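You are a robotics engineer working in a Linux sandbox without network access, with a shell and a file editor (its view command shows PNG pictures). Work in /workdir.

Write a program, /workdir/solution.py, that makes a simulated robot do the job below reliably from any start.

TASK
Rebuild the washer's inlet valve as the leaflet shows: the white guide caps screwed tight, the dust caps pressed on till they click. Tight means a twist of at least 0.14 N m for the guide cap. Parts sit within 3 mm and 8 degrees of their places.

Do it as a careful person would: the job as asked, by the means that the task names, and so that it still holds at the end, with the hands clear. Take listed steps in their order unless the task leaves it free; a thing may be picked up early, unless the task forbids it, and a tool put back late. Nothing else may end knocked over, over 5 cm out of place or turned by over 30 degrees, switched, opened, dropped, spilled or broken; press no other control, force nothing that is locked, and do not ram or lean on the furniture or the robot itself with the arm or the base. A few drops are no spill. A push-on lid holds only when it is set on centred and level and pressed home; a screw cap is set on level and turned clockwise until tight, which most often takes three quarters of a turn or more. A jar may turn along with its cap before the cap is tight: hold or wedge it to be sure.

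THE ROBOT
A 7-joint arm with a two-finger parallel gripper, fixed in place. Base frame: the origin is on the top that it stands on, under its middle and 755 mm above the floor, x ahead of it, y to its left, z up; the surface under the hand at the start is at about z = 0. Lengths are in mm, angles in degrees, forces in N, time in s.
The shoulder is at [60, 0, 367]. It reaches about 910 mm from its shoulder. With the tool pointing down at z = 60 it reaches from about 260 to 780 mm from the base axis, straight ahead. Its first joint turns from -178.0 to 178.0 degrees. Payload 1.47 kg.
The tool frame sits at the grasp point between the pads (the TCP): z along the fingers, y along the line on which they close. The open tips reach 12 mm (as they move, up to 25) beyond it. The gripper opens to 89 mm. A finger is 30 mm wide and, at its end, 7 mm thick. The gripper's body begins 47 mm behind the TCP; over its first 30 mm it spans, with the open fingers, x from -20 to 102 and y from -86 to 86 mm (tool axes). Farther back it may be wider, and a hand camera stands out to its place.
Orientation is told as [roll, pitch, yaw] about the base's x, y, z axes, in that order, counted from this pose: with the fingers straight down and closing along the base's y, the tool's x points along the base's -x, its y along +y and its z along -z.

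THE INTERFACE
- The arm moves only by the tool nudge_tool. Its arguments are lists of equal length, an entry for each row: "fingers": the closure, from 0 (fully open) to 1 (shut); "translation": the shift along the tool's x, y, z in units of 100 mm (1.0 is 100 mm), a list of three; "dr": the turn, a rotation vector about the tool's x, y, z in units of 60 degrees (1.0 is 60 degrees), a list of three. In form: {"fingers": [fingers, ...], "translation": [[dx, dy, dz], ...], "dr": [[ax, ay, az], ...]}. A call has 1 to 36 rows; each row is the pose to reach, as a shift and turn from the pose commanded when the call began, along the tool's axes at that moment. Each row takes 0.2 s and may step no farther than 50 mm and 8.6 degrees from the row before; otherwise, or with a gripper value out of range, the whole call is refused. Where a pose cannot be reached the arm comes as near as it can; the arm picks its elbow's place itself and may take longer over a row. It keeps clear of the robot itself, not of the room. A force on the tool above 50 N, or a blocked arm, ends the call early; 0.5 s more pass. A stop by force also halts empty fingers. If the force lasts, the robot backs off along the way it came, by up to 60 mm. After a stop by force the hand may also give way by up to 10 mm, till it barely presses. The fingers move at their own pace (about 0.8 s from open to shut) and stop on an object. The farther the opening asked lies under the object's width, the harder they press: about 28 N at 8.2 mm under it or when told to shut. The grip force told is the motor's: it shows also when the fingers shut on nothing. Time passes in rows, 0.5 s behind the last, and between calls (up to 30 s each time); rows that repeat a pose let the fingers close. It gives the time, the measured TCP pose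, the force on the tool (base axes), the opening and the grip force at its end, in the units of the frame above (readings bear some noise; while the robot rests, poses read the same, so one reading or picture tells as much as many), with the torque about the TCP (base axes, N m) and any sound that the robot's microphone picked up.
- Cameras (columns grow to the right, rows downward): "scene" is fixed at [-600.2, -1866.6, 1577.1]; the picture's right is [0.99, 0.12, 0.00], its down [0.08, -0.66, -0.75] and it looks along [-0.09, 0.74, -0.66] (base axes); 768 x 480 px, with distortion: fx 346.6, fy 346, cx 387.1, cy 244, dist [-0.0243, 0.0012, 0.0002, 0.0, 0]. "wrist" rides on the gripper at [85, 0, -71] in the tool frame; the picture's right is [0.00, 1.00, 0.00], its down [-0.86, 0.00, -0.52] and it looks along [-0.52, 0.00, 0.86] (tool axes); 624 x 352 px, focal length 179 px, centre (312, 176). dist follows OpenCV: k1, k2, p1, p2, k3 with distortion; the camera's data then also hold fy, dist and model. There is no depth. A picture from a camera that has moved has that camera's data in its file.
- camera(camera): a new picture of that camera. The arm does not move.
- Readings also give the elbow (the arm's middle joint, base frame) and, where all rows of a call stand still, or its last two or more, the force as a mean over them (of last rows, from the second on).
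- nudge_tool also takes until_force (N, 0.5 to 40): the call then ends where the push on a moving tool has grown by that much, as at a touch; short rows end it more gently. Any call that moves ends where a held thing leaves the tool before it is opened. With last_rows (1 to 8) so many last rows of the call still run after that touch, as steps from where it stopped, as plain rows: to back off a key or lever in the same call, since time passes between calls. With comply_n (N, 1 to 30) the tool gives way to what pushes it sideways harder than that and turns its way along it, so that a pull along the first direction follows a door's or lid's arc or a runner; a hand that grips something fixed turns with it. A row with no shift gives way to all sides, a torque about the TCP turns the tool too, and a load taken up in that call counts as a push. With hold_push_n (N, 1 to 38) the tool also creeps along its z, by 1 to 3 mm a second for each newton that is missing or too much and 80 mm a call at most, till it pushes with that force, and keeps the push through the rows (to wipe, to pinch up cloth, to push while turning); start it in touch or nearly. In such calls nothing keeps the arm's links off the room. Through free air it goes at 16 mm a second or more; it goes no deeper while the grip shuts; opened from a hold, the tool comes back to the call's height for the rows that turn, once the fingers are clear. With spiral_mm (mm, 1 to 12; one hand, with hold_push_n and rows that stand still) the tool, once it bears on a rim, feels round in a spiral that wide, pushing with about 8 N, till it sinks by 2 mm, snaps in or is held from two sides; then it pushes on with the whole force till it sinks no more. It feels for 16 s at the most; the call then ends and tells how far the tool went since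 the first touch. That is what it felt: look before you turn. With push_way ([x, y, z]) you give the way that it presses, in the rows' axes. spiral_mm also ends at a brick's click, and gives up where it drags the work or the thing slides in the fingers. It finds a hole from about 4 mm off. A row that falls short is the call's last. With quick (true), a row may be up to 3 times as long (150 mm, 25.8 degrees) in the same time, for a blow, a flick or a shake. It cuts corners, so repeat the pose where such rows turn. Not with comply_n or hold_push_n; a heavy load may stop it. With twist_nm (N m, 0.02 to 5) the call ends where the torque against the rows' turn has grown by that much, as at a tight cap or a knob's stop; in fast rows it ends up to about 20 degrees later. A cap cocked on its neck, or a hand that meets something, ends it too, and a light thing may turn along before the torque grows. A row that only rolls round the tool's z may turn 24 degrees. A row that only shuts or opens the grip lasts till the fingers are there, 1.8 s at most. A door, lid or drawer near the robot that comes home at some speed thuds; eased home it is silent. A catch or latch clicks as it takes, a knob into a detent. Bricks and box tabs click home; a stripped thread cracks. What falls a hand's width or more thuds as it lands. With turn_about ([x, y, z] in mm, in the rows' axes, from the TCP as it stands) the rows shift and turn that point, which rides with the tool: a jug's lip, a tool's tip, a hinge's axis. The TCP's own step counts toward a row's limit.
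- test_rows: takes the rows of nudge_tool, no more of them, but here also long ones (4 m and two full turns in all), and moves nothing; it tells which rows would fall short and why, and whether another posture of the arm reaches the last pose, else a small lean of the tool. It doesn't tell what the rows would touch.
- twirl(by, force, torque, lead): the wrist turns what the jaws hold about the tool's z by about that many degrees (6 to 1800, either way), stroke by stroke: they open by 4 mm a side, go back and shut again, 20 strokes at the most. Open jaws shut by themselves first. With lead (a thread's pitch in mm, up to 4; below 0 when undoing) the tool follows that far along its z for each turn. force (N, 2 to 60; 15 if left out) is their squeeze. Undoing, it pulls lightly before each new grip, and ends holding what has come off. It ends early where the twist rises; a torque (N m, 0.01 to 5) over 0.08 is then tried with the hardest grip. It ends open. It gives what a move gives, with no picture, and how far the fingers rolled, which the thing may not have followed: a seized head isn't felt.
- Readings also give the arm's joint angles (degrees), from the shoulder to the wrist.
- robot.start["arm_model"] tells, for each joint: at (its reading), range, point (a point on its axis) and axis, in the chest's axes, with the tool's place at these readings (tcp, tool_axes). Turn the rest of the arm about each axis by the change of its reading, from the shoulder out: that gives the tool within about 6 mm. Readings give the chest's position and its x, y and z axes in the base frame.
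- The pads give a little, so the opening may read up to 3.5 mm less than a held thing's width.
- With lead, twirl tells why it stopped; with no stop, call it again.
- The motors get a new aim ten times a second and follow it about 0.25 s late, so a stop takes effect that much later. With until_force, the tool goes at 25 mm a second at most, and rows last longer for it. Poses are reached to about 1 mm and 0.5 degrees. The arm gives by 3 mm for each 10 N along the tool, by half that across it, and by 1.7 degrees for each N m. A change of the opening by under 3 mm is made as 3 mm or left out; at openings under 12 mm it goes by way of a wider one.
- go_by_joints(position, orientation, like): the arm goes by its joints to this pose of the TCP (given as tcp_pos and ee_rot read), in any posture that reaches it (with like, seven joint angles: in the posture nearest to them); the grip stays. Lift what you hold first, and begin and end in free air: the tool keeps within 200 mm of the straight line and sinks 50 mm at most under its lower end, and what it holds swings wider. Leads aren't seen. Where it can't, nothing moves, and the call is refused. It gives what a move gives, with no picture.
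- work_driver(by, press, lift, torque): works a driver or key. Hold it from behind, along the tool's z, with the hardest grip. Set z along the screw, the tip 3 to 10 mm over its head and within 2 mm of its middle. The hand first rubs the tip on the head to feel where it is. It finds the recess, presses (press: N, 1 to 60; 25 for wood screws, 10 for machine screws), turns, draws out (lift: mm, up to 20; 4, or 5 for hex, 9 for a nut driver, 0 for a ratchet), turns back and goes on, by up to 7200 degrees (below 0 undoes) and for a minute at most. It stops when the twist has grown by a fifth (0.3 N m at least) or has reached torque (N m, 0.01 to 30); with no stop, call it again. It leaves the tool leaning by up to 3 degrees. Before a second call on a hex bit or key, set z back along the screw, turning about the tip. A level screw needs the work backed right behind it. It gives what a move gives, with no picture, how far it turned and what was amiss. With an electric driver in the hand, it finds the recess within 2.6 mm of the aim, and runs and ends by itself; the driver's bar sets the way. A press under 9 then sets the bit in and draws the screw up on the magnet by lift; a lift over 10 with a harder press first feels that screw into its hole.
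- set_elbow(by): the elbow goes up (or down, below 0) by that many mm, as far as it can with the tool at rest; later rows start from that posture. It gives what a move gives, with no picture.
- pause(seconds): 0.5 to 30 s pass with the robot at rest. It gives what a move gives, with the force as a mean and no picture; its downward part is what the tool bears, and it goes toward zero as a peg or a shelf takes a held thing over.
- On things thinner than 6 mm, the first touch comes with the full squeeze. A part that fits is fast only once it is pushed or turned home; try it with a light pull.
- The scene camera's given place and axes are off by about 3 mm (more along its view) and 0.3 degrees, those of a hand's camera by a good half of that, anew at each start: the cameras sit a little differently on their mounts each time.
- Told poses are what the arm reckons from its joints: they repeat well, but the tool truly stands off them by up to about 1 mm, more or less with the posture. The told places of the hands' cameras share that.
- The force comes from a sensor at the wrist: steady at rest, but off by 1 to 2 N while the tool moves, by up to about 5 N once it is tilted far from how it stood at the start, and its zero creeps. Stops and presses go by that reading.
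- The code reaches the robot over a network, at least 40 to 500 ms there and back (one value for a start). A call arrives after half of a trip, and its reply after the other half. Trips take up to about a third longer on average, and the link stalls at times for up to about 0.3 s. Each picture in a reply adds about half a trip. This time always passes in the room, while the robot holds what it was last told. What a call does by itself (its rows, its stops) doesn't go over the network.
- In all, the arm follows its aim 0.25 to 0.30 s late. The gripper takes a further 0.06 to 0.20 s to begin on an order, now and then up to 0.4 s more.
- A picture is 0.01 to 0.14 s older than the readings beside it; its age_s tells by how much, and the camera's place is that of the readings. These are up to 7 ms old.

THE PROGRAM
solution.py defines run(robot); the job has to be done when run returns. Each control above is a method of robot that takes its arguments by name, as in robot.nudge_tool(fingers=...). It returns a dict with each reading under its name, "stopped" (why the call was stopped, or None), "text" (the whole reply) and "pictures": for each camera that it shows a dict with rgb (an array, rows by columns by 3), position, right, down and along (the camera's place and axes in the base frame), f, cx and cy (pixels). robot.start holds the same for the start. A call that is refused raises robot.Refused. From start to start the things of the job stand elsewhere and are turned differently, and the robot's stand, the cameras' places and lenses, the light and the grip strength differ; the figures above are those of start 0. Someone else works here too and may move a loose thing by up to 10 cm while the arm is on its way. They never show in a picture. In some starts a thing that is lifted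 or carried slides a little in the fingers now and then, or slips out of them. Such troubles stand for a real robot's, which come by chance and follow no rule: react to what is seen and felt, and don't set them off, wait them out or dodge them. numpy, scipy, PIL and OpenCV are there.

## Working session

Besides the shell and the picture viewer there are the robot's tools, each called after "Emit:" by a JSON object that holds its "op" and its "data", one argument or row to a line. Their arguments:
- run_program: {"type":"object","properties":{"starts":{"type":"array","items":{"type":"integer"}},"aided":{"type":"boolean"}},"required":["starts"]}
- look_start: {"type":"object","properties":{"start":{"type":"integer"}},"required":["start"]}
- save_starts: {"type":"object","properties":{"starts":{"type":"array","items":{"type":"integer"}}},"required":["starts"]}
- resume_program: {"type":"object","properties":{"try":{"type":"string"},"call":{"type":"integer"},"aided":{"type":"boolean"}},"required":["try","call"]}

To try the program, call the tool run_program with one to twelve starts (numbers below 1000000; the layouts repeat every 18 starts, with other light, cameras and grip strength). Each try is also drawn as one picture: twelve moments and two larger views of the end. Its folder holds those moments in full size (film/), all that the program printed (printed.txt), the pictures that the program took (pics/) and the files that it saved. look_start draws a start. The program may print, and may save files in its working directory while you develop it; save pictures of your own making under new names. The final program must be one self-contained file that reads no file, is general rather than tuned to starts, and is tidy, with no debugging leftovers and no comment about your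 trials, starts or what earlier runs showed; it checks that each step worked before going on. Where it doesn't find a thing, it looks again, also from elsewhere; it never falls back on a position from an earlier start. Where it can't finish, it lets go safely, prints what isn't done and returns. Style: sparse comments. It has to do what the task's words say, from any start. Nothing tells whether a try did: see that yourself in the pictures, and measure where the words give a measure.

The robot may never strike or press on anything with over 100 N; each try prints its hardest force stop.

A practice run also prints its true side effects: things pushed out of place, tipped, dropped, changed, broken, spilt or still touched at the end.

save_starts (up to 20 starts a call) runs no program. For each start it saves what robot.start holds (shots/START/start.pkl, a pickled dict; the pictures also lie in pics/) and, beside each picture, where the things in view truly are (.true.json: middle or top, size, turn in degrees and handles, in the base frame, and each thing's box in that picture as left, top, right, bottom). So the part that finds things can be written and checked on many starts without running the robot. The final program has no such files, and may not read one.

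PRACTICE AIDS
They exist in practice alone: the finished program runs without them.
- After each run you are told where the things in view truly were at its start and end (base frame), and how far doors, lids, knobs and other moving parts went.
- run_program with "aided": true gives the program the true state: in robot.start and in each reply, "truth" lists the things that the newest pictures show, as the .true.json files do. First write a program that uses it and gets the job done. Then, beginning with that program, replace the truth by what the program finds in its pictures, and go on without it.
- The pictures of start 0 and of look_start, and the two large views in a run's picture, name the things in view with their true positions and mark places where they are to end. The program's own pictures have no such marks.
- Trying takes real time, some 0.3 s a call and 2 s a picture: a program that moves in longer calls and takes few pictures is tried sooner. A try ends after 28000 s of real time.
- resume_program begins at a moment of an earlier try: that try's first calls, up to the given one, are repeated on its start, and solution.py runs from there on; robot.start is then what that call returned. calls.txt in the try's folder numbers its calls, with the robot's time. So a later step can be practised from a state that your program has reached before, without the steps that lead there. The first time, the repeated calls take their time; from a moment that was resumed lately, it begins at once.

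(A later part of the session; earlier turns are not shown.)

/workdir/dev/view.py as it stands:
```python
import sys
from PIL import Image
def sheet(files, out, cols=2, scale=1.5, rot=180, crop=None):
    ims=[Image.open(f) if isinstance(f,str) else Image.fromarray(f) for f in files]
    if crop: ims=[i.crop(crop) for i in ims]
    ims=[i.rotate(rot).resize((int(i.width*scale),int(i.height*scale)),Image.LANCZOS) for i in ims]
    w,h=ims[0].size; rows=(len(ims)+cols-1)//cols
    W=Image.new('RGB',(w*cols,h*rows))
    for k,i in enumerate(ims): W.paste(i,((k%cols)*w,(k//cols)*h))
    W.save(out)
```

View /workdir/start0/pics/000_wrist.png

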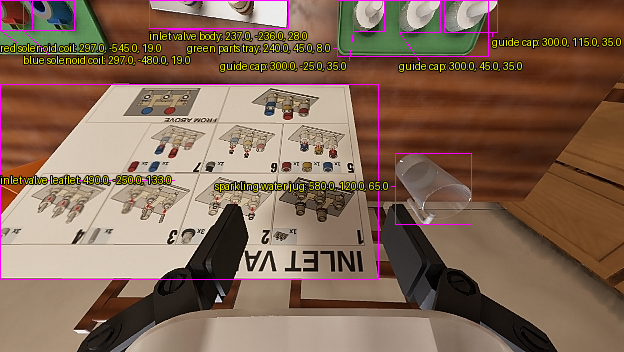

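```bash
cd /workdir; cat runs/006_start0/printed.txt | cut -c1-260 | grep -v '^     [0-9]' | tail -n +108 | sed 's/ J \[[^]]*\]//' | cut -c1-200 | head -120; tail -32 runs/006_start0/printed.txt | cut -c1-150
```

```text
===== guide cap (64, -20)
pre [299.3, -25.5, 99.5] [-0.2, -0.2, 179.9] F [0.2, 0.0, -0.4] Tz -0.01 gap 52.1 0.1 
   truth [301.0, -24.0, 35.0] -90.0 0
shut [300.7, -24.1, 44.0] [-0.2, -0.2, 179.9] F [-0.5, -0.1, 0.2] Tz -0.02 gap 38.1 23.2 ['mean force: [-0.17, -0.17, -0.2]']
lift [300.7, -23.6, 65.6] [-0.2, -0.2, 179.9] F [-0.1, -0.3, -0.5] Tz -0.01 gap 38.1 23.0 
hover [207.1, -287.4, 143.5] [-0.1, -0.2, 179.9] F [0.1, -0.2, -0.3] Tz -0.02 gap 38.1 22.7 ['mean force: [-0.05, -0.31, -0.31]']
   truth [207.0, -287.0, 135.0] -90.0 0 body (array([ 234., -226.]), -96.0)
near [207.4, -287.5, 118.3] [-0.1, -0.2, 179.9] F [-0.1, -0.2, -0.5] Tz -0.01 gap 38.1 22.9 
   !! short
down [207.4, -287.6, 79.4] [-0.2, -0.3, 179.9] F [-3.2, 1.4, 8.7] Tz -0.03 gap 38.1 22.8 
twirl [206.7, -287.6, 76.9] [0.0, -0.3, 0.0] F [0.1, -0.7, 0.0] Tz -0.02 gap 57.1 0.0 ['mean force: [0.04, -0.57, -0.91]', 'fingers rolled: 360.0', 'strokes: 3']
twirl [206.5, -287.9, 74.9] [-0.1, -0.6, -0.2] F [0.0, -0.3, -0.3] Tz -0.03 gap 57.1 0.0 ['mean force: [-0.17, -0.23, -0.4]', 'fingers rolled: 360.0', 'strokes: 3']
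twirl [206.7, -287.9, 72.9] [-0.8, -0.2, 62.3] F [-0.2, -0.5, -0.3] Tz -0.02 gap 57.1 0.1 ['mean force: [-0.09, -0.3, -0.33]', 'fingers rolled: 311.0', 'strokes: 4', 'stopped: the twist at the wrist r
open [206.7, -287.9, 72.9] [-0.8, -0.2, 62.3] F [-0.3, -0.3, -0.4] Tz -0.02 gap 47.9 0.1 ['mean force: [-0.12, -0.34, -0.3]']
after [206.7, -287.8, 135.0] [-0.9, -0.1, 62.3] F [-0.2, -0.5, -0.3] Tz -0.02 gap 47.9 0.1 
   truth [207.0, -288.0, 64.0] -88.0 0 [34.0, 94.0] aim [ 207.4 -287.6] body (array([ 234., -226.]), -96.0)
===== red solenoid coil (-64, -20)
pre [296.2, -545.1, 73.6] [0.0, 0.0, 180.0] F [0.0, -0.2, -0.3] Tz -0.03 gap 45.1 0.1 
   truth [297.0, -545.0, 19.0] -90.0 0
shut [295.8, -545.0, 43.8] [0.0, 0.0, 180.0] F [0.0, -0.5, -0.3] Tz -0.02 gap 30.8 22.5 ['mean force: [-0.12, -0.54, -0.28]']
lift [295.6, -544.9, 65.4] [0.0, 0.0, 180.0] F [-0.3, -0.3, -0.9] Tz -0.03 gap 30.8 22.5 
   !! stopped in row 4: the held thing left the tool; the commanded pose is 
hover [220.2, -160.6, 161.4] [-0.1, 0.1, 173.9] F [0.1, -0.3, -0.2] Tz -0.02 gap 22.1 0.1 ['mean force: [-0.08, -0.51, -0.15]']
   truth [293.0, -547.0, 19.0] -92.0 0 body (array([ 234., -226.]), -96.0)
LOST
lost [300.4, -149.8, 179.9] [0.0, -0.2, -180.0] F [-0.2, -0.6, -0.4] Tz -0.02 gap 22.1 0.2 
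{'name': 'red solenoid coil', 'centre': [293.0, -547.0, 19.0], 'size': [31.0, 34.0, 28.0], 'yaw': -92.0, 'tilt': 0, 'foot_top_z': [5.0, 33.0]}
===== yellow solenoid coil (0, -20)
pre [295.1, -610.0, 73.5] [0.0, -0.2, -180.0] F [-0.1, -0.5, -0.2] Tz -0.02 gap 45.1 0.0 
   truth [297.0, -610.0, 19.0] -90.0 0
shut [295.7, -609.9, 43.9] [0.1, -0.2, -180.0] F [-0.7, -0.6, -0.2] Tz -0.03 gap 30.8 22.4 ['mean force: [-0.38, -0.56, -0.13]']
lift [295.3, -610.0, 65.9] [0.0, -0.2, -180.0] F [-0.3, -0.2, -1.1] Tz -0.02 gap 30.8 22.9 
hover [214.2, -224.2, 162.0] [0.0, 0.2, 174.2] F [-0.3, -0.6, -0.9] Tz -0.03 gap 30.8 22.3 ['mean force: [-0.22, -0.43, -0.78]']
   truth [215.0, -224.0, 137.0] -96.0 0 body (array([ 234., -226.]), -96.0)
near [214.1, -224.3, 136.1] [0.0, 0.2, 174.2] F [0.0, -0.3, -0.7] Tz -0.02 gap 30.8 22.7 
down [214.2, -223.7, 101.1] [0.0, 0.2, 174.2] F [-1.4, 0.7, 5.1] Tz -0.02 gap 30.8 22.3 
open [214.1, -223.7, 101.1] [0.0, 0.3, 174.2] F [-0.1, -0.4, -0.1] Tz -0.02 gap 41.2 0.2 ['mean force: [-0.12, -0.34, -0.11]']
after [214.1, -224.1, 135.2] [0.0, 0.3, 174.2] F [-0.3, -0.3, -0.3] Tz -0.02 gap 41.2 0.1 
   truth [216.0, -224.0, 76.0] -96.0 0 [62.0, 90.0] aim [ 214.1 -223.9] body (array([ 234., -226.]), -96.0)
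===== blue solenoid coil (64, -20)
pre [295.5, -480.1, 73.8] [0.0, 0.0, 180.0] F [-0.1, -0.5, -0.1] Tz -0.02 gap 45.1 0.0 
   truth [297.0, -480.0, 19.0] -90.0 0
shut [295.2, -480.4, 43.6] [0.0, 0.0, 180.0] F [-0.2, 0.0, -0.2] Tz -0.02 gap 30.8 22.5 ['mean force: [-0.36, -0.13, -0.17]']
lift [295.4, -480.4, 65.8] [0.0, 0.0, 180.0] F [-0.4, -0.5, -1.0] Tz -0.02 gap 30.8 22.2 
hover [207.2, -287.8, 161.7] [0.2, 0.0, 174.2] F [-0.2, -0.4, -1.0] Tz -0.02 gap 30.8 22.4 ['mean force: [-0.18, -0.39, -0.9]']
   truth [209.0, -288.0, 137.0] -96.0 0 body (array([ 234., -226.]), -96.0)
near [207.2, -287.9, 135.7] [0.2, 0.0, 174.2] F [-0.3, -0.3, -0.9] Tz -0.02 gap 30.8 22.6 
   !! short
down [207.6, -287.7, 100.8] [0.1, -0.1, 174.2] F [-3.6, 3.1, 12.4] Tz -0.03 gap 30.8 22.5 
open [207.6, -287.6, 100.8] [0.1, 0.0, 174.2] F [-0.2, -0.3, -0.2] Tz -0.03 gap 41.2 0.1 ['mean force: [-0.07, -0.19, -0.14]']
   !! short
after [207.0, -287.0, 131.6] [0.1, 0.0, 174.2] F [-0.1, -0.2, -0.1] Tz -0.03 gap 41.2 0.2 
   truth [209.0, -288.0, 76.0] -96.0 0 [62.0, 90.0] aim [ 207.4 -287.6] body (array([ 234., -226.]), -96.0)
===== inlet screen (-36, 45)
pre [234.4, -510.5, 75.4] [-0.1, -0.2, 90.0] F [-0.2, -0.3, -0.1] Tz -0.03 gap 17.1 0.0 
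   truth [235.0, -510.0, 16.0] -90.0 0
shut [233.8, -510.0, 45.1] [-0.1, -0.2, 90.0] F [-0.2, -0.4, -0.1] Tz -0.02 gap 3.1 24.8 ['mean force: [0.05, -0.13, -0.11]']
lift [234.6, -510.4, 67.4] [-0.1, -0.2, 90.0] F [-0.2, -0.4, -0.2] Tz -0.02 gap 2.8 24.5 
hover [282.9, -196.5, 127.3] [0.1, 0.0, 83.6] F [-0.2, -0.2, 0.0] Tz -0.04 gap 2.8 25.5 
   truth [283.0, -196.0, 97.0] -96.0 0 body (array([ 234., -226.]), -96.0)
near [283.4, -195.6, 101.0] [0.2, -0.2, 83.6] F [0.1, -0.3, -0.1] Tz -0.03 gap 2.8 25.3 
   !! short
down [283.2, -195.9, 87.3] [0.3, -0.3, 83.6] F [-4.5, 3.8, 16.7] Tz -0.02 gap 2.8 24.9 
open [283.1, -195.8, 87.3] [0.3, -0.2, 83.7] F [-0.1, -0.3, -0.2] Tz -0.02 gap 12.9 0.0 ['mean force: [-0.06, -0.26, -0.02]']
after [282.7, -195.9, 133.2] [0.1, 0.0, 83.6] F [0.0, -0.2, -0.3] Tz -0.03 gap 12.9 0.2 
   truth [283.0, -195.0, 57.0] -96.0 0 [46.0, 68.0] aim [ 282.5 -194.9] body (array([ 234., -226.]), -96.0)
===== inlet screen (36, 45)
pre [236.1, -580.2, 74.3] [-0.4, 0.3, 89.9] F [0.2, -0.2, 0.0] Tz -0.03 gap 16.8 0.0 
   truth [235.0, -580.0, 16.0] -90.0 0
shut [236.2, -580.5, 44.0] [-0.4, 0.3, 90.4] F [0.0, -0.3, -0.3] Tz -0.04 gap 2.8 25.3 ['mean force: [-0.02, -0.36, -0.28]']
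lift [236.7, -580.0, 66.6] [-0.4, 0.3, 90.4] F [0.0, -0.5, -0.3] Tz -0.03 gap 2.8 25.2 
hover [275.1, -266.3, 124.4] [-0.3, 0.2, 84.2] F [0.1, -0.5, -0.3] Tz -0.03 gap 2.8 24.9 
   truth [275.0, -266.0, 97.0] -96.0 1 body (array([ 234., -226.]), -96.0)
near [275.0, -265.9, 98.4] [-0.2, 0.2, 84.2] F [-0.1, -0.1, -0.4] Tz -0.03 gap 2.8 24.9 
down [274.8, -267.0, 84.7] [-0.2, 0.2, 84.2] F [-1.3, 1.2, 7.6] Tz -0.03 gap 2.8 25.1 
open [274.8, -266.9, 84.7] [-0.2, 0.2, 84.2] F [-0.1, -0.5, -0.2] Tz -0.02 gap 12.9 0.1 ['mean force: [-0.02, -0.41, -0.17]']
after [274.8, -266.1, 132.4] [-0.2, 0.2, 84.2] F [0.2, -0.4, -0.1] Tz -0.03 gap 12.9 0.1 
   truth [275.0, -266.0, 57.0] -96.0 0 [46.0, 68.0] aim [ 275.  -266.5] body (array([ 234., -226.]), -96.0)
===== red dust cap (-36, 45)
pre [179.4, -579.8, 81.1] [0.2, 0.1, -179.7] F [0.0, -0.4, -0.2] Tz -0.02 gap 45.9 0.1 
   truth [178.0, -580.0, 25.0] -90.0 0
shut [179.9, -580.7, 51.6] [0.3, 0.1, -179.7] F [0.0, -0.3, -0.3] Tz -0.02 gap 31.6 26.9 ['mean force: [0.12, -0.31, -0.18]']
lift [179.4, -579.9, 73.8] [0.3, 0.1, -179.7] F [0.1, -0.1, -0.7] Tz -0.03 gap 31.6 27.9 
hover [282.5, -194.3, 139.4] [0.3, 0.1, -179.8] F [0.1, -0.2, -0.4] Tz -0.02 gap 31.6 27.1 
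   truth [281.0, -194.0, 112.0] -90.0 0 body (array([ 234., -226.]), -96.0)
near [282.3, -194.9, 112.8] [0.3, 0.1, -179.7] F [0.2, -0.4, -0.4] Tz -0.03 gap 31.6 27.8 
down [284.1, -195.3, 79.1] [0.4, 0.2, -179.7] F [-0.4, 1.0, 18.7] Tz -0.03 gap 31.6 28.0 
open [283.6, -194.7, 79.5] [0.2, 0.2, -179.7] F [0.0, -0.4, -0.2] Tz -0.03 gap 41.7 0.0 ['mean force: [0.19, -0.47, -0.22]']
after [282.3, -194.9, 132.9] [0.3, 0.2, -179.7] F [-0.1, -0.3, -0.2] Tz -0.02 gap 41.7 0.0 
   truth [282.0, -195.0, 55.0] -90.0 0 [35.0, 74.0] aim [ 282.5 -194.9] body (array([ 234., -226.]), -96.0)
===== blue dust cap (36, 45)
pre [179.6, -509.9, 80.7] [0.2, 0.1, -179.7] F [-0.2, -0.5, -0.3] Tz -0.02 gap 45.6 0.1 
   truth [178.0, -510.0, 25.0] -90.0 0
shut [179.3, -510.5, 51.1] [0.3, 0.2, -179.7] F [0.2, -0.5, -0.1] Tz -0.02 gap 31.6 22.7 ['mean force: [0.31, -0.45, -0.13]']
lift [179.0, -510.7, 73.2] [0.3, 0.1, -179.7] F [-0.1, -0.6, -0.2] Tz -0.02 gap 31.6 22.4 
hover [275.2, -265.8, 139.8] [0.3, 0.2, -179.7] F [0.4, -0.3, -0.4] Tz -0.03 gap 31.6 21.8 
   truth [274.0, -266.0, 113.0] -90.0 0 body (array([ 234., -226.]), -96.0)
near [274.9, -266.2, 113.9] [0.3, 0.2, -179.7] F [0.3, -0.4, -0.4] Tz -0.02 gap 31.6 22.6 
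   !! short
down [276.1, -266.9, 80.5] [0.4, 0.2, -179.6] F [-1.3, 2.1, 15.8] Tz -0.03 gap 31.6 22.6 
open [276.0, -266.9, 80.7] [0.3, 0.2, -179.7] F [0.4, -0.6, -0.1] Tz -0.03 gap 41.7 0.0 ['mean force: [0.3, -0.33, 0.02]']
   !! short
after [275.0, -266.0, 130.3] [0.3, 0.1, -179.7] F [0.5, -0.3, -0.4] Tz -0.03 gap 41.7 0.1 
   truth [275.0, -267.0, 55.0] -90.0 0 [35.0, 74.0] aim [ 275.  -266.5] body (array([ 234., -226.]), -96.0)
end [330.4, -250.8, 200.3] [0.0, 0.2, 179.8] F [0.3, -0.4, -0.3] Tz -0.02 gap 41.7 0.1 
   truth [178.0, -510.0, 25.0] -90.0 0
shut [179.3, -510.5, 51.1] [0.3, 0.2, -179.7] F [0.2, -0.5, -0.1] Tz -0.02 gap 31.6 22.7 J [61, -51, -136, 111, -54, 41, -42] ['mean force: [0.31, -0.
lift [179.0, -510.7, 73.2] [0.3, 0.1, -179.7] F [-0.1, -0.6, -0.2] Tz -0.02 gap 31.6 22.4 J [59, -48, -133, 112, -52, 43, -43] 
hover [275.2, -265.8, 139.8] [0.3, 0.2, -179.7] F [0.4, -0.3, -0.4] Tz -0.03 gap 31.6 21.8 J [33, -14, -89, 154, -29, 29, -30] 
   truth [274.0, -266.0, 113.0] -90.0 0 body (array([ 234., -226.]), -96.0)
near [274.9, -266.2, 113.9] [0.3, 0.2, -179.7] F [0.3, -0.4, -0.4] Tz -0.02 gap 31.6 22.6 J [55, -14, -112, 154, -34, 24, -26] 
     66 [0.2, -0.6, -0.4] [-0.3  0.5 -1.9] 
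     64 [0.3, -0.4, -0.2] [ 0.7  0.8 -2.3] 
     62 [0.1, -0.7, -0.6] [ 0.   0.3 -1.9] 
     60 [0.5, -0.7, -0.4] [-0.1  0.4 -1.6] 
     58 [0.2, -0.3, -0.4] [-0.1  0.2 -1.8] 
     56 [0.6, -0.7, -0.2] [-0.4  0.2 -2.1] 
     54 [0.6, -0.6, -0.4] [-0.2  0.1 -2.4] 
     52 [0.5, -0.4, -0.4] [ 0.   0.1 -1.6] 
     50 [0.6, -0.5, -0.2] [ 0.   0.1 -1.7] 
     48 [0.4, -0.5, -0.4] [ 0.   0.  -2.4] 
     46 [0.6, -0.7, -0.6] [ 0.   0.  -1.8] 
     44 [0.3, -0.5, -0.7] [ 0.2  0.  -2.1] 
     42 [0.2, -0.8, -0.4] [ 0.1  0.  -1.8] 
     40 [0.3, -0.5, -0.4] [ 0.3  0.  -1.9] 
     38 [0.5, -0.4, -0.2] [ 0.3  0.2 -2.2] 
     36 [0.5, -0.3, -0.2] [ 0.4 -0.1 -2.2] 
     34 [-0.8, 0.7, 7.6] [ 0.8 -0.5 -0.4] 
     32 [-0.1, 0.8, 9.8] [ 0.9 -0.5  1.6] 
   !! short
     30 [-1.3, 2.1, 15.8] [0. 0. 0.] 
down [276.1, -266.9, 80.5] [0.4, 0.2, -179.6] F [-1.3, 2.1, 15.8] Tz -0.03 gap 31.6 22.6 J [70, -22, -131, 151, -50, 21, -15] 
open [276.0, -266.9, 80.7] [0.3, 0.2, -179.7] F [0.4, -0.6, -0.1] Tz -0.03 gap 41.7 0.0 J [70, -22, -130, 151, -50, 22, -15] ['mean force: [0.3, -0.33
   !! short
after [275.0, -266.0, 130.3] [0.3, 0.1, -179.7] F [0.5, -0.3, -0.4] Tz -0.03 gap 41.7 0.1 J [42, -12, -98, 154, -28, 26, -31] 
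   truth [275.0, -267.0, 55.0] -90.0 0 [35.0, 74.0] aim [ 275.  -266.5] body (array([ 234., -226.]), -96.0)
end [330.4, -250.8, 200.3] [0.0, 0.2, 179.8] F [0.3, -0.4, -0.3] Tz -0.02 gap 41.7 0.1 J [25, -18, -69, 147, -25, 43, -24] 
```

```bash
cd /workdir/dev; cat > t6.py <<'E'
from geo import *
from view import sheet
S=pickle.load(open('runs/006_start0/shots.pkl','rb'))
sheet([S[k][1]['pictures']['wrist']['rgb'] for k in (0,1,2,8)],'v/a.png',cols=2,scale=1.25)
E
python t6.py
```

```text
(no output)
```

View /workdir/v/a.png

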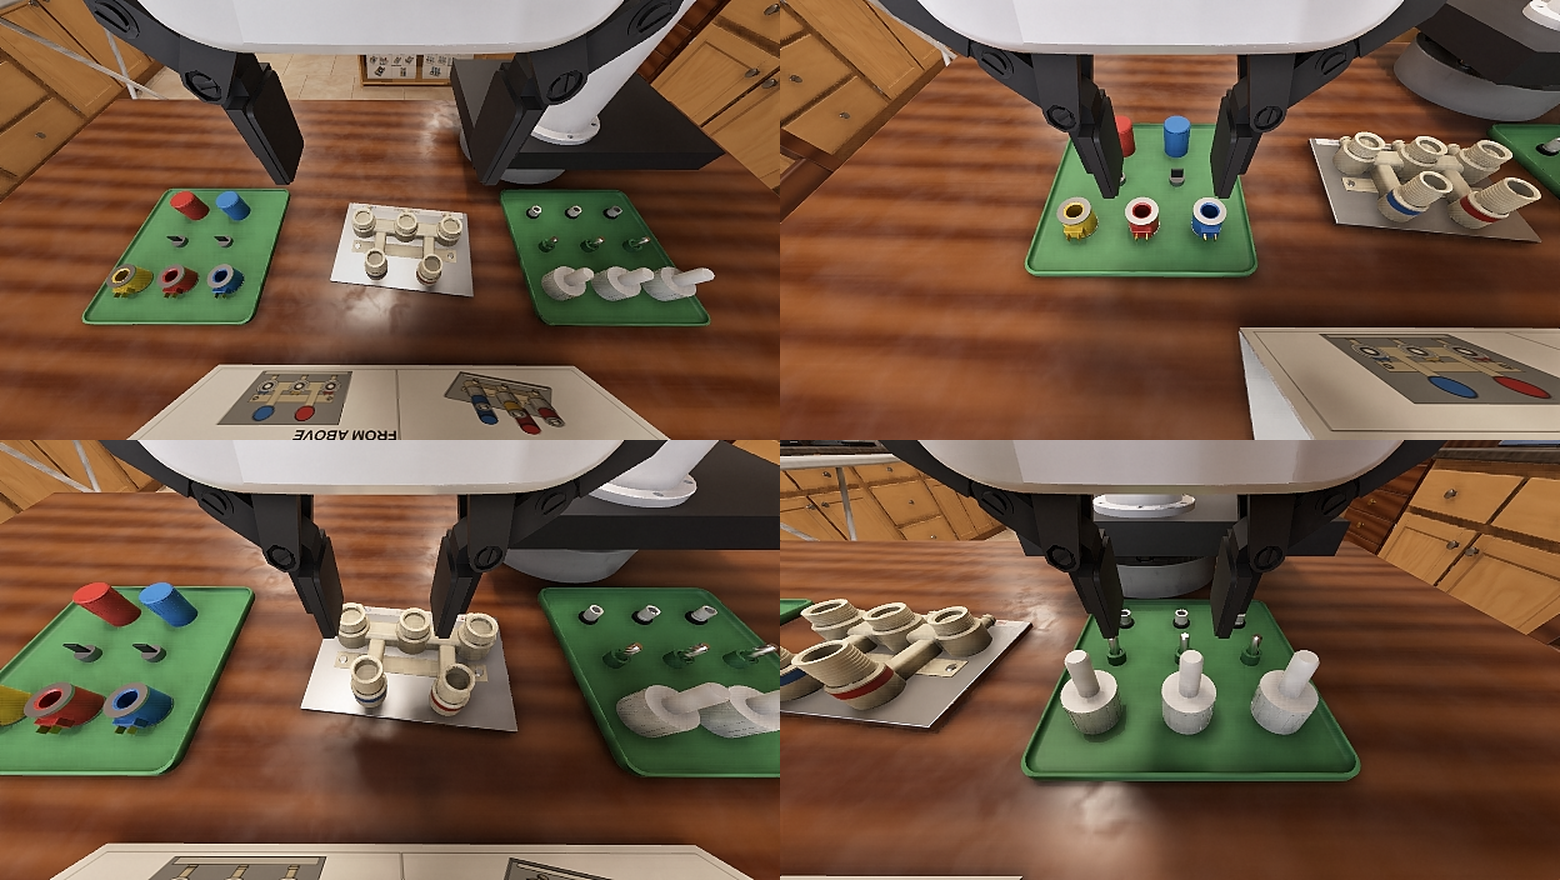

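```bash
cd /workdir; head -12 runs/006_start0/calls.txt | cut -c1-220; grep -n -i -E "click|sound|heard|stopp" runs/00*/calls.txt runs/00[345]*/printed.txt | cut -c1-330 | head -20; python - <<'E'
import pickle,json,glob,collections
s=pickle.load(open('shots/0/start.pkl','rb'))
print(s.keys()); print(json.dumps(s['arm_model'])[:1500])
c=collections.Counter()
for f in glob.glob('shots/*/pics/*.true.json'):
    d=json.load(open(f))
    d=d if isinstance(d,list) else d.get('things',d)
    for t in d: c[t['name']]+=1
print(c)
E
```

```text
1 1.6 s nudge_tool
2 5.5 s go_by_joints
3 5.7 s camera
4 8.2 s nudge_tool
5 8.3 s camera
6 10.7 s nudge_tool
7 10.8 s camera
8 14.1 s nudge_tool
9 14.2 s camera
10 17.6 s nudge_tool
11 17.7 s camera
12 21.0 s nudge_tool
runs/003_start0/printed.txt:1:dict_keys(['stopped', 'text', 'clock', 'tcp_pos', 'ee_rot', 'force', 'wrist_torque', 'finger_gap', 'finger_force', 'joint angles', 'elbow', 'chest position', 'chest axes', 'truth', 'pictures', 'arm_model'])
runs/003_start0/printed.txt:26:dict_keys(['stopped', 'text', 'clock', 'tcp_pos', 'ee_rot', 'force', 'wrist_torque', 'finger_gap', 'finger_force', 'joint angles', 'elbow', "joints allow a turn about the tool's z of", 'chest position', 'chest axes', 'truth', 'pictures'])
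runs/005_start0/printed.txt:54:   !! clock: 82.9 | tcp_pos: [329.8, -400.2, 24.4] | ee_rot: [0.0, 0.1, 180.0] | force: [0.1, -0.1, 0.1] | wrist_torque: [0.03, 0.02, -0.01] | finger_gap: 0.0 | finger_force: 21.1 | joint angles: [-69.1, 38.2, 11.2, 122.7, -19.5, 20.7, -41.9] | elbow: [149.2, -203.1, 566.1] | joints allow a turn ab
runs/005_start0/printed.txt:55:touch [329.8, -400.2, 24.4] [0.0, 0.1, 180.0] F [0.1, -0.1, 0.1] gap 0.0 21.1 J [-69.1, 38.2, 11.2, 122.7, -19.5, 20.7, -41.9] stopped in row 13: the force on the tool changed by as much as was asked; the commanded pose now lies on the row's line, as far along as the tool got
runs/005_start0/printed.txt:56:   !! clock: 88.8 | tcp_pos: [330.8, -400.0, 25.5] | ee_rot: [0.1, -0.1, 180.0] | force: [0.0, 0.1, 0.3] | wrist_torque: [0.01, 0.02, -0.01] | finger_gap: 17.9 | finger_force: 0.1 | joint angles: [-68.6, 38.1, 10.9, 122.6, -19.4, 21.0, -41.8] | elbow: [150.0, -202.1, 566.0] | joints allow a turn ab
runs/005_start0/printed.txt:57:touch [330.8, -400.0, 25.5] [0.1, -0.1, 180.0] F [0.0, 0.1, 0.3] gap 17.9 0.1 J [-68.6, 38.1, 10.9, 122.6, -19.4, 21.0, -41.8] stopped in row 12: the force on the tool changed by as much as was asked; the commanded pose now lies on the row's line, as far along as the tool got
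runs/005_start0/printed.txt:58:   !! clock: 94.9 | tcp_pos: [330.0, -400.3, 24.8] | ee_rot: [0.1, -0.1, 180.0] | force: [-0.1, 0.0, 0.2] | wrist_torque: [0.03, 0.0, 0.0] | finger_gap: 36.1 | finger_force: 0.1 | joint angles: [-68.5, 38.1, 10.8, 122.6, -19.2, 20.8, -42.0] | elbow: [149.9, -203.0, 566.0] | joints allow a turn abou
runs/005_start0/printed.txt:59:touch [330.0, -400.3, 24.8] [0.1, -0.1, 180.0] F [-0.1, 0.0, 0.2] gap 36.1 0.1 J [-68.5, 38.1, 10.8, 122.6, -19.2, 20.8, -42.0] stopped in row 12: the force on the tool changed by as much as was asked; the commanded pose now lies on the row's line, as far along as the tool got
runs/005_start0/printed.txt:60:   !! clock: 100.8 | tcp_pos: [329.9, -399.5, 25.9] | ee_rot: [-0.1, 0.0, 179.9] | force: [-0.1, 0.0, -0.1] | wrist_torque: [0.01, 0.0, -0.01] | finger_gap: 52.9 | finger_force: 0.1 | joint angles: [-68.6, 37.9, 10.9, 122.7, -18.8, 21.0, -42.4] | elbow: [150.0, -202.0, 566.0] | joints allow a turn 
runs/005_start0/printed.txt:61:touch [329.9, -399.5, 25.9] [-0.1, 0.0, 179.9] F [-0.1, 0.0, -0.1] gap 52.9 0.1 J [-68.6, 37.9, 10.9, 122.7, -18.8, 21.0, -42.4] stopped in row 12: the force on the tool changed by as much as was asked; the commanded pose now lies on the row's line, as far along as the tool got
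runs/005_start0/printed.txt:62:   !! clock: 107.5 | tcp_pos: [329.7, -399.5, 17.5] | ee_rot: [-0.1, 0.0, 180.0] | force: [-0.3, 0.4, 0.6] | wrist_torque: [0.0, -0.03, -0.01] | finger_gap: 88.8 | finger_force: 0.0 | joint angles: [-68.1, 39.2, 10.2, 122.3, -18.9, 20.0, -42.3] | elbow: [153.0, -205.9, 561.1] | joints allow a turn 
runs/005_start0/printed.txt:63:touch [329.7, -399.5, 17.5] [-0.1, 0.0, 180.0] F [-0.3, 0.4, 0.6] gap 88.8 0.0 J [-68.1, 39.2, 10.2, 122.3, -18.9, 20.0, -42.3] stopped in row 16: the force on the tool changed by as much as was asked; the commanded pose now lies on the row's line, as far along as the tool got
dict_keys(['stopped', 'text', 'clock', 'tcp_pos', 'ee_rot', 'force', 'wrist_torque', 'finger_gap', 'finger_force', 'joint angles', 'elbow', 'chest position', 'chest axes', 'pictures', 'arm_model'])
{"at": [-103.66, -54.1, 71.93, 129.51, 51.53, 79.65, 124.45], "range": [[-175.0, 175.0], [-116.0, 118.0], [-175.0, 175.0], [-3.0, 181.0], [-175.0, 175.0], [-95.0, 178.0], [-175.0, 175.0]], "point": [[60.0, 0.0, 0.0], [60.0, 0.0, 0.0], [116.0, 230.6, 171.8], [162.3, 209.6, 185.0], [408.3, -40.7, 171.1], [408.3, -40.7, 171.1], [451.4, -103.3, 74.1]], "axis": [[0.0, 0.0, 1.0], [0.9717, -0.2361, 0.0], [0.1913, 0.7872, 0.5863], [0.433, 0.4684, -0.7702], [0.5579, -0.8103, -0.1792], [0.8237, 0.5671, 0.0002], [0.0004, -0.0003, -1.0]], "slides": [false, false, false, false, false, false, false], "tcp": [451.5, -103.3, -75.7], "tool_axes": [[-1.0, -0.0017, -0.0004], [-0.0017, 1.0, -0.0003], [0.0004, -0.0003, -1.0]]}
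Counter({'guide cap': 108, 'steel plunger': 72, 'inlet screen': 48, 'valve diaphragm': 44, 'inlet valve body': 36, 'red solenoid coil': 36, 'yellow solenoid coil': 36, 'blue solenoid coil': 36, 'red dust cap': 36, 'blue dust cap': 30, 'green parts tray': 18, 'inlet valve leaflet': 16, 'sparkling water jug': 8, 'juice jug': 4})
```

```bash
cd /workdir; python - <<'E'
import json,glob,numpy as np,pickle
for s in range(18):
    T=[]
    for f in sorted(glob.glob(f'shots/{s}/pics/*.true.json')):
        d=json.load(open(f)); T+= d if isinstance(d,list) else d.get('things',d)
    g=lambda n:sorted({tuple(round(x) for x in t['centre'][:2]) for t in T if t['name']==n})
    b=[t for t in T if t['name']=='inlet valve body'][0]
    p=pickle.load(open(f'shots/{s}/start.pkl','rb')); im=p['pictures']['wrist']['rgb']
    print(s,b['centre'][:2],b['yaw'],'caps',g('guide cap')[:3],'R',g('red solenoid coil'),'Y',g('yellow solenoid coil'),'rd',g('red dust cap'),g('sparkling water jug'),g('juice jug'),g('inlet valve leaflet'))
E
```

```text
0 [237.0, -236.0] -96.0 caps [(300, -25), (300, 45), (300, 115)] R [(297, -545)] Y [(297, -610)] rd [(178, -580)] [(580, 120)] [] [(490, -250)]
1 [239.0, -225.0] -97.0 caps [(300, -25), (300, 45), (300, 115)] R [(297, -545)] Y [(297, -610)] rd [(178, -580)] [] [] []
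2 [226.0, -192.0] -92.0 caps [(300, 25), (300, 95), (300, 165)] R [(297, -495)] Y [(297, -560)] rd [(178, -530)] [] [(580, -570)] [(490, -200)]
3 [281.0, -284.0] -91.0 caps [(350, -75), (350, -5), (350, 65)] R [(347, -595)] Y [(347, -660)] rd [(228, -630)] [] [] []
4 [246.0, -222.0] -106.0 caps [(300, -25), (300, 45), (300, 115)] R [(297, -545)] Y [(297, -610)] rd [(178, -580)] [] [(580, -620)] [(490, -250)]
5 [299.0, -236.0] -86.0 caps [(350, -25), (350, 45), (350, 115)] R [(347, -545)] Y [(347, -610)] rd [(228, -580)] [] [] []
6 [292.0, -233.0] -87.0 caps [(350, -25), (350, 45), (350, 115)] R [(347, -545)] Y [(347, -610)] rd [(228, -580)] [] [] []
7 [248.0, -297.0] -94.0 caps [(300, -75), (300, -5), (300, 65)] R [(297, -595)] Y [(297, -660)] rd [(178, -630)] [] [] []
8 [252.0, -271.0] -86.0 caps [(300, -75), (300, -5), (300, 65)] R [(297, -595)] Y [(297, -660)] rd [(178, -630)] [] [] [(490, -300)]
9 [289.0, -290.0] -89.0 caps [(350, -75), (350, -5), (350, 65)] R [(347, -595)] Y [(347, -660)] rd [(228, -630)] [] [] []
10 [232.0, -297.0] -90.0 caps [(300, -75), (300, -5), (300, 65)] R [(297, -595)] Y [(297, -660)] rd [(178, -630)] [] [] []
11 [290.0, -282.0] -92.0 caps [(350, -75), (350, -5), (350, 65)] R [(347, -595)] Y [(347, -660)] rd [(228, -630)] [(630, 70)] [] [(540, -300)]
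12 [293.0, -227.0] -91.0 caps [(350, -25), (350, 45), (350, 115)] R [(347, -545)] Y [(347, -610)] rd [(228, -580)] [] [] []
13 [244.0, -298.0] -88.0 caps [(300, -75), (300, -5), (300, 65)] R [(297, -595)] Y [(297, -660)] rd [(178, -630)] [(580, 70)] [] [(490, -300)]
14 [293.0, -286.0] -91.0 caps [(350, -75), (350, -5), (350, 65)] R [(347, -595)] Y [(347, -660)] rd [(228, -630)] [(630, 70)] [] [(540, -300)]
15 [288.0, -285.0] -95.0 caps [(350, -75), (350, -5), (350, 65)] R [(347, -595)] Y [(347, -660)] rd [(228, -630)] [] [] [(540, -300)]
16 [270.0, -300.0] -90.0 caps [(350, -75), (350, -5), (350, 65)] R [(347, -595)] Y [(347, -660)] rd [(228, -630)] [] [] []
17 [270.0, -300.0] -90.0 caps [(350, -75), (350, -5), (350, 65)] R [(347, -595)] Y [(347, -660)] rd [(228, -630)] [] [] []
```

```bash
cd /workdir/dev; cat > base2.py <<'E'
import math, time, pickle
import numpy as np
import cv2
from scipy.spatial.transform import Rotation as Rot

DOWN = np.diag([-1.0, 1.0, -1.0])
KNOWN = ('clock', 'tcp_pos', 'ee_rot', 'force', 'wrist_torque', 'finger_gap', 'finger_force', 'joint angles', 'elbow', 'joints allow', 'chest', 'mean force')

def rot(rpy): return Rot.from_euler('xyz', rpy, degrees=True).as_matrix() @ DOWN
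def rpy_of(R): return Rot.from_matrix(R @ DOWN).as_euler('xyz', degrees=True)
def tip(gap): return 12 + math.sqrt(55**2 - (gap / 2 - 8.9)**2) - 42.04
def wrap(a, p=360): return (a + p / 2) % p - p / 2

class Arm:
    def __init__(s, robot):
        s.r = robot; s.last = robot.start
        s.gap = robot.start['finger_gap']
        s.cp, s.cR = s.p, s.R
        s.shots = []; s.lost = False
    @property
    def p(s): return np.array(s.last['tcp_pos'], float)
    @property
    def R(s): return rot(s.last['ee_rot'])
    def note(s, reply):
        s.last = reply
        extra = [t[:260] for t in reply['text'].split('\n') if not t.startswith(KNOWN)]
        if extra: print('   >>', extra)
        if 'left the tool' in (reply['stopped'] or ''): s.lost = True
    def move(s, p=None, R=None, gap=None, step=40, dstep=8, hold=1, **kw):
        p = s.cp if p is None else np.array(p, float)
        R = s.cR if R is None else R
        if gap is not None: s.gap = gap
        while True:
            d = p - s.cp
            w = Rot.from_matrix(s.cR.T @ R).as_rotvec(degrees=True)
            n = max(1, math.ceil(np.linalg.norm(d) / step - 1e-6), math.ceil(np.linalg.norm(w) / dstep - 1e-6))
            f = [k / n for k in range(1, n + 1)][:36 - hold]
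            if f[-1] == 1: f += [1] * hold
            s.note(s.r.nudge_tool(fingers=[min(1, max(0, 1 - s.gap / 88.8))] * len(f), translation=[(s.cR.T @ d * k / 100).tolist() for k in f], dr=[(w * k / 60).tolist() for k in f], **kw))
            k = f[-1]
            if s.last['stopped']:
                if np.linalg.norm(w) > 5 * np.linalg.norm(d): k = Rot.from_matrix(s.cR.T @ s.R).as_rotvec(degrees=True) @ w / (w @ w)
                else: k = (s.p - s.cp) @ d / max(d @ d, 1e-9)
            s.cp, s.cR = s.cp + k * d, s.cR @ Rot.from_rotvec(w * k, degrees=True).as_matrix()
            if s.last['stopped']: return False
            if k == 1: return True
    def joints(s, p, R):
        az = math.degrees(math.atan2(p[1], p[0] - 60))
        like = [az, 0, 0, 150, 0, 35, wrap(180 + az - rpy_of(R)[2])]
        try:
            s.note(s.r.go_by_joints(position=list(map(float, p)), orientation=rpy_of(R).tolist(), like=like))
            s.cp, s.cR = np.array(p, float), R
            if s.last['stopped']: s.cp, s.cR = s.p, s.R
            return not s.last['stopped']
        except s.r.Refused as e:
            print('   refused', np.round(p), rpy_of(R).round(), e)
            return s.move(p, R)
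    def show(s, tag=''):
        l = s.last
        print(tag, 't%.0f' % l['clock'], l['tcp_pos'], 'e', (s.p - s.cp).round(1), 'F', l['force'], 'Tz', l['wrist_torque'][2], 'gap', l['finger_gap'], l['finger_force'], 'J', [round(j) for j in l['joint angles']])
    def shot(s, tag, **meta):
        r = s.r.camera(camera='wrist')
        s.show(tag)
        s.shots.append((tag, dict(s.last, pictures=r['pictures'], truth=r.get('truth'), **meta)))
        s.truth = r.get('truth')
E
cat > e5.py <<'E'

def run(robot):
    a = Arm(robot)
    try: job(a, robot)
    finally: pickle.dump(a.shots, open('shots.pkl', 'wb'))

def job(a, robot):
    known = {}
    cur = {}
    def look(tag):
        a.shot(tag, **cur)
        new = {}
        for t in a.truth: new.setdefault(t['name'], []).append(t)
        for k, v in new.items():
            if len(v) >= len(known.get(k, [])): known[k] = v
    def near(name, p):
        c = [t for t in a.truth if t['name'] == name] or known[name]
        return min(c, key=lambda t: np.linalg.norm(np.array(t['centre'])[:len(p)] - p))
    def body():
        t = known['inlet valve body'][0]
        return np.array(t['centre'][:2]), t['yaw']
    def post(u, v):
        c, yaw = body(); y = math.radians(yaw)
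        return c + [u * math.cos(y) - v * math.sin(y), u * math.sin(y) + v * math.cos(y)]
    def tcp(xy, z, R, gap): return np.r_[xy, z] - R[:, 2] * tip(gap)
    def over():
        a.move(np.r_[a.cp[:2], max(a.cp[2], 160)])
        a.joints([300, -250, 250], rot([0, 0, 180])); a.move(gap=88.8, hold=2); look('over')
    def axis(t):
        xy = np.array(t['centre'][:2], float); y = math.radians(t['yaw'] + 90)
        return xy - 1.6 * np.array([math.cos(y), math.sin(y)]) * ('coil' in t['name'])
    p = a.p
    a.move([min(p[0], 380), min(p[1], -200), 330])
    over()
    c, _ = body()
    a.joints([c[0] + 20, c[1], 130], rot([0, 0, 180])); look('calib')
    for yaw in (90, 0):
        a.move([c[0], c[1], 120], rot([0, 0, yaw]), dstep=8); look('calib')
    a.move([c[0], c[1], 120], rot([0, 0, 90]), dstep=22); a.move(R=rot([0, 0, 180]), dstep=22)
    a.move([c[0], c[1], 120], rot([0, 0, 260]), dstep=22); look('calib')
    a.move([c[0], c[1], 160], rot([0, 0, 180]))
    a.joints([280, c[1] + 290, 170], rot([0, 0, 180])); look('survey')
    a.joints([280, c[1] - 290, 170], rot([0, 0, 180])); look('survey')
    seats = [(-64, -20), (0, -20), (64, -20)]; inlets = [(-36, 45), (36, 45)]
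    plan = [('valve diaphragm', s, 14, 11.5, 16, 6.5, 56, 40) for s in seats]
    plan += [('steel plunger', s, 9, 1, 30, 13, 56, 43) for s in seats]
    plan += [('guide cap', s, 38, 29, 28, 17, 75, 39.7) for s in seats]
    plan += [(n + ' solenoid coil', s, 31, 22, 28, 18, 94, 62) for n, s in zip(('red', 'yellow', 'blue'), seats)]
    plan += [('inlet screen', s, 3, 0, 22, 8, 56, 46) for s in inlets]
    plan += [(n + ' dust cap', s, 32, 23, 39, 20, 56, 35) for n, s in zip(('red', 'blue'), inlets)]
    first = {k: [t['centre'] for t in v] for k, v in known.items()}
    for idx, (name, s, w, shut, h, depth, mouth, bottom) in enumerate(plan):
      xy = np.array(first[name].pop(0)[:2])
      for attempt in range(3):
        print('=====', name, s)
        cur.update(part=name, slot=s, idx=idx)
        r = np.linalg.norm(xy - [60, 0])
        tilt = float(np.clip((250 - r) * 0.14, 0, 16))
        if 'plunger' in name or 'diaph' in name: tilt = max(tilt, 6)
        yaw = 90 if name == 'inlet screen' else 180
        R = rot([0, -tilt, yaw])
        zg = 5 + h - depth
        rad = xy - [60, 0]; out = xy + rad / r * max(0, 230 - r)
        a.move(np.r_[a.cp[:2], max(a.cp[2], 150)], gap=w + 22)
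        a.joints(tcp(out, 125, R, w), R)
        a.move(tcp(xy, max(zg + 35, 75 if name == 'guide cap' else 0), R, w)); look('pre')
        t = near(name, xy); print('   truth', t['centre'], t['yaw'], t['tilt'])
        if t['tilt'] > 10: break
        if np.linalg.norm(axis(t) - xy) > 8: print('   MOVED'); xy = axis(t); continue
        xy = axis(t); z0 = t['foot_top_z'][0]; zg = z0 + h - depth
        if 'coil' in name or 'screen' in name: R = rot([0, -tilt, yaw + t['yaw'] + 90])
        y0 = rpy_of(R)[2] - t['yaw']
        a.move(tcp(xy, zg + 12, R, w), R, gap=w + 14, step=15); a.move(tcp(xy, zg, R, w), step=6)
        a.move(gap=shut, hold=3); a.lost = False; a.show('shut')
        a.move(tcp(xy, zg + 22, R, w), step=10); look('lift')
        off = zg - z0
        a.lost or a.move(tcp(out, off + 112, R, w), step=25)
        tg = post(*s)
        R = rot([0, -tilt, body()[1] + y0 if 'coil' in name or 'screen' in name else 180])
        a.lost or a.joints(tcp(tg, off + max(112, mouth + 22), R, w), R)
        a.lost or a.move(tcp(tg, off + mouth + 22, R, w))
        look('hover')
        t = near(name, a.p); 
        print('   truth', t['centre'], t['yaw'], t['tilt'], 'in hand', (np.r_[axis(t), t['foot_top_z'][0]] - (a.p + R[:, 2] * tip(w) - [0, 0, off])).round(1), 'body', body())
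        if a.lost or abs(a.last['finger_gap'] - shut) < .5 and a.last['finger_force'] < 2:
            print('LOST'); over(); print([(t['centre'], t['yaw'], t['tilt']) for t in a.truth if t['name'] == name])
            c = [t for t in a.truth if t['name'] == name and t['foot_top_z'][0] < 12 and all(np.linalg.norm(np.array(t['centre']) - q) > 4 for q in first[name])]
            if not c: break
            xy = axis(c[0]); continue
        if np.linalg.norm(post(*s) - tg) > 5:
            print('   BODY MOVED'); a.move(tcp(tg, off + 112, R, w)); a.move(tcp(post(*s), off + 112, R, w))
        tg = post(*s)
        a.move(tcp(tg, off + mouth + 4, R, w), step=10); look('near')
        a.move(tcp(tg, off + bottom - 3, R, w), step=1, until_force=3.5, hold=0); a.show('down')
        print('   bottom at', round(a.p[2] + R[2, 2] * tip(w) - off, 1))
        if name == 'guide cap':
            y = 180; total = 0; top = (0.25, 0.4, 0.8)[idx - 6]
            az = math.degrees(math.atan2(tg[1], tg[0] - 60))
            lo = 180 + az - 150
            for k in range(8):
                done = False
                while y > lo + 1 and not done:
                    d = min(y - lo, 150); p0 = a.cp
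                    done = not a.move(a.cp - [0, 0, d / 180], rot([0, 0, y - d]), dstep=10, twist_nm=0.08, hold=0)
                    d = -wrap(rpy_of(a.cR)[2] - y); y -= d; total += d
                    a.show('  turn %.0f' % total)
                if done: break
                a.move(gap=w + 8, hold=2)
                for j in range(2): y += 135; a.move(R=rot([0, 0, y]), dstep=23)
                a.move(gap=shut, hold=3)
            for k in range(25):
                y -= 2; total += 2; a.move(R=rot([0, 0, y]), hold=1)
                print('     ', round(total), a.last['wrist_torque'][2], a.last['force'], a.last['ee_rot'][2])
                if abs(a.last['wrist_torque'][2]) > top: break
            a.move(gap=w + 10, hold=3); a.move(np.r_[a.cp[:2], 135], step=15)
            while abs(y - 180) > 1: y += np.clip(180 - y, -135, 135); a.move(R=rot([0, 0, y]), dstep=23)
        if 'dust' in name:
            a.move(gap=w + 10, hold=3); a.move(np.r_[a.cp[:2], 125], step=15); look('set')
            print('   truth', near(name, tg))
            a.move(gap=0, hold=4); a.move(tcp(tg, 86, R, 0), step=10)
            a.move(tcp(tg, 70, R, 0), step=1, until_force=3.5, hold=0)
            for k in range(20):
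                a.move(a.cp - [0, 0, 1]); print('     ', round(a.p[2] - tip(0), 1), a.last['force'])
                if a.last['force'][2] > 36: break
            a.move(np.r_[a.cp[:2], 125], step=15)
        a.move(gap=w + 10, hold=3)
        a.move(np.r_[a.cp[:2], max(a.cp[2] + 30, 135 if idx > 5 else 0)], step=15); a.move(gap=60, hold=2); look('after')
        t = near(name, tg); print('   truth', t['centre'], t['yaw'], t['tilt'], t['foot_top_z'], 'aim', tg.round(1), 'body', body())
        break
    over()
E
cat base2.py e5.py > ../solution.py
```

```text
(no output)
```

Emit:
{"op": "run_program", "data": {
  "starts": [2],
  "aided": true
}}

```text
start 2: the program ran to its end; ended at 840 s after 536 calls; force stops 0; side effects: none; picture: runs/007_start2/film.png
truly, at the start (base frame, mm): inlet valve body middle [226.0, -192.0, 28.0], turned -92.0 degrees; red solenoid coil middle [297.0, -495.0, 19.0], turned -90.0 degrees; yellow solenoid coil middle [297.0, -560.0, 19.0], turned -90.0 degrees; blue solenoid coil middle [297.0, -430.0, 19.0], turned -90.0 degrees; guide cap middle [300.0, 165.0, 35.0], turned -90.0 degrees; guide cap middle [300.0, 95.0, 35.0], turned -90.0 degrees; guide cap middle [300.0, 25.0, 35.0], turned -90.0 degrees; red dust cap middle [178.0, -530.0, 25.0], turned -90.0 degrees; blue dust cap middle [178.0, -460.0, 25.0], turned -90.0 degrees; inlet valve leaflet middle [490.0, -200.0, 133.0], turned -90.0 degrees; juice jug middle [580.0, -570.0, 65.0], turned 0.0 degrees
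truly, at the end (base frame, mm): inlet valve body middle [319.0, -92.0, 28.0], turned -121.0 degrees; valve diaphragm middle [364.0, -262.0, 9.0], turned -111.0 degrees; red solenoid coil middle [337.0, -27.0, 76.0], turned -121.0 degrees; yellow solenoid coil middle [303.0, -82.0, 76.0], turned -121.0 degrees; valve diaphragm middle [369.0, -286.0, 9.0], turned 15.0 degrees; steel plunger middle [219.0, -207.0, 5.0], turned 138.0 degrees; blue solenoid coil middle [271.0, -137.0, 76.0], turned -120.0 degrees; guide cap middle [335.0, -26.0, 64.0], turned -120.0 degrees; guide cap middle [302.0, -81.0, 64.0], turned 39.0 degrees; guide cap middle [269.0, -136.0, 64.0], turned -84.0 degrees; red dust cap middle [376.0, -84.0, 54.0], turned -90.0 degrees; blue dust cap middle [339.0, -146.0, 54.0], turned -90.0 degrees; inlet valve leaflet middle [515.0, -195.0, 133.0], turned -94.0 degrees; green parts tray middle [240.0, -495.0, 6.0], turned -90.0 degrees
0 gap 60.4 0.1 J [-15, -7, 0, 158, 0, 29, -15]
   truth [376.0, -84.0, 54.0] -90.0 0 [34.0, 73.0] aim [376.1 -84.3] body (array([319., -92.]), -121.0)
===== blue dust cap (36, 45)
pre t788 [177.9, -460.5, 83.5] e [-0.1 -0.5  0. ] F [-0.7, -0.4, 0.3] Tz 0.01 gap 54.5 0.1 J [-76, 27, 1, 127, 0, 26, -75]
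   truth [178.0, -460.0, 25.0] -90.0 0
shut t792 [177.8, -460.4, 48.7] e [-0.2 -0.4  0.2] F [-0.7, -0.1, 0.4] Tz 0.01 gap 31.7 27.1 J [-76, 32, 0, 126, 0, 21, -75]
lift t794 [177.7, -460.4, 70.9] e [-0.3 -0.4  0.4] F [-0.5, -0.5, 0.3] Tz 0.0 gap 31.7 27.4 J [-76, 29, 0, 127, 0, 24, -75]
hover t799 [338.8, -146.4, 121.1] e [-0.2 -0.4 -0.4] F [-0.7, -0.4, 0.4] Tz 0.01 gap 31.7 27.0 J [-26, -1, -2, 161, 0, 20, -28]
   truth [339.0, -146.0, 97.0] -90.0 0 in hand [ 0.2  0.4 -0.6] body (array([319., -92.]), -121.0)
near t800 [338.6, -146.4, 103.9] e [-0.4 -0.4  0.4] F [-0.7, -0.5, -0.1] Tz 0.01 gap 31.7 27.2 J [-26, 3, -2, 161, 0, 16, -28]
   >> ["stopped in row 18: the force on the tool changed by as much as was asked; the commanded pose now lies on the row's line, as far along as the tool got"]
down t804 [339.1, -146.5, 88.4] e [ 0.1 -0.5  0. ] F [-1.1, 0.2, 1.0] Tz 0.01 gap 31.7 26.8 J [-26, 7, -2, 160, 1, 13, -28]
   bottom at 44.9
set t807 [339.0, -146.3, 125.1] e [-0.  -0.3  0.1] F [-0.5, -0.3, 0.2] Tz -0.01 gap 41.6 0.0 J [-25, -2, -2, 161, 0, 21, -28]
   truth {'name': 'blue dust cap', 'centre': [339.0, -146.0, 55.0], 'size': [32.0, 32.0, 39.0], 'yaw': -90.0, 'tilt': 0, 'foot_top_z': [35.0, 74.0]}
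   >> ["stopped in row 14: the force on the tool changed by as much as was asked; the commanded pose now lies on the row's line, as far along as the tool got"]
      73.9 [-1.1, -0.2, 2.8]
      73.8 [-2.0, 0.0, 5.7]
      73.6 [-2.7, 0.9, 8.6]
      73.4 [-4.0, 1.2, 11.6]
      73.3 [-4.8, 0.2, 14.3]
      73.3 [-4.9, 0.3, 14.3]
      73.2 [-4.0, 0.6, 15.5]
   >> ['heard: snap']
      72.5 [-7.5, 1.9, 20.1]
      72.5 [-7.7, 3.3, 23.6]
      72.5 [-8.0, 3.4, 23.8]
      72.4 [-8.7, 4.0, 26.8]
      72.4 [-9.8, 4.6, 29.7]
      72.4 [-10.6, 5.0, 32.4]
      72.3 [-11.4, 5.5, 35.6]
      72.3 [-12.3, 5.9, 38.4]
after t836 [339.0, -145.6, 154.6] e [-0.   0.4 -0.4] F [-0.7, -0.3, -0.1] Tz 0.0 gap 60.1 0.1 J [-25, -9, -3, 160, -1, 29, -27]
   truth [339.0, -146.0, 54.0] -90.0 0 [34.0, 73.0] aim [ 339. -146.] body (array([319., -92.]), -121.0)
over t840 [299.9, -250.6, 250.4] e [-0.1 -0.6  0.4] F [-0.5, -0.3, 0.2] Tz 0.0 gap 88.8 0.0 J [-44, -18, -2, 149, -1, 49, -46]
```

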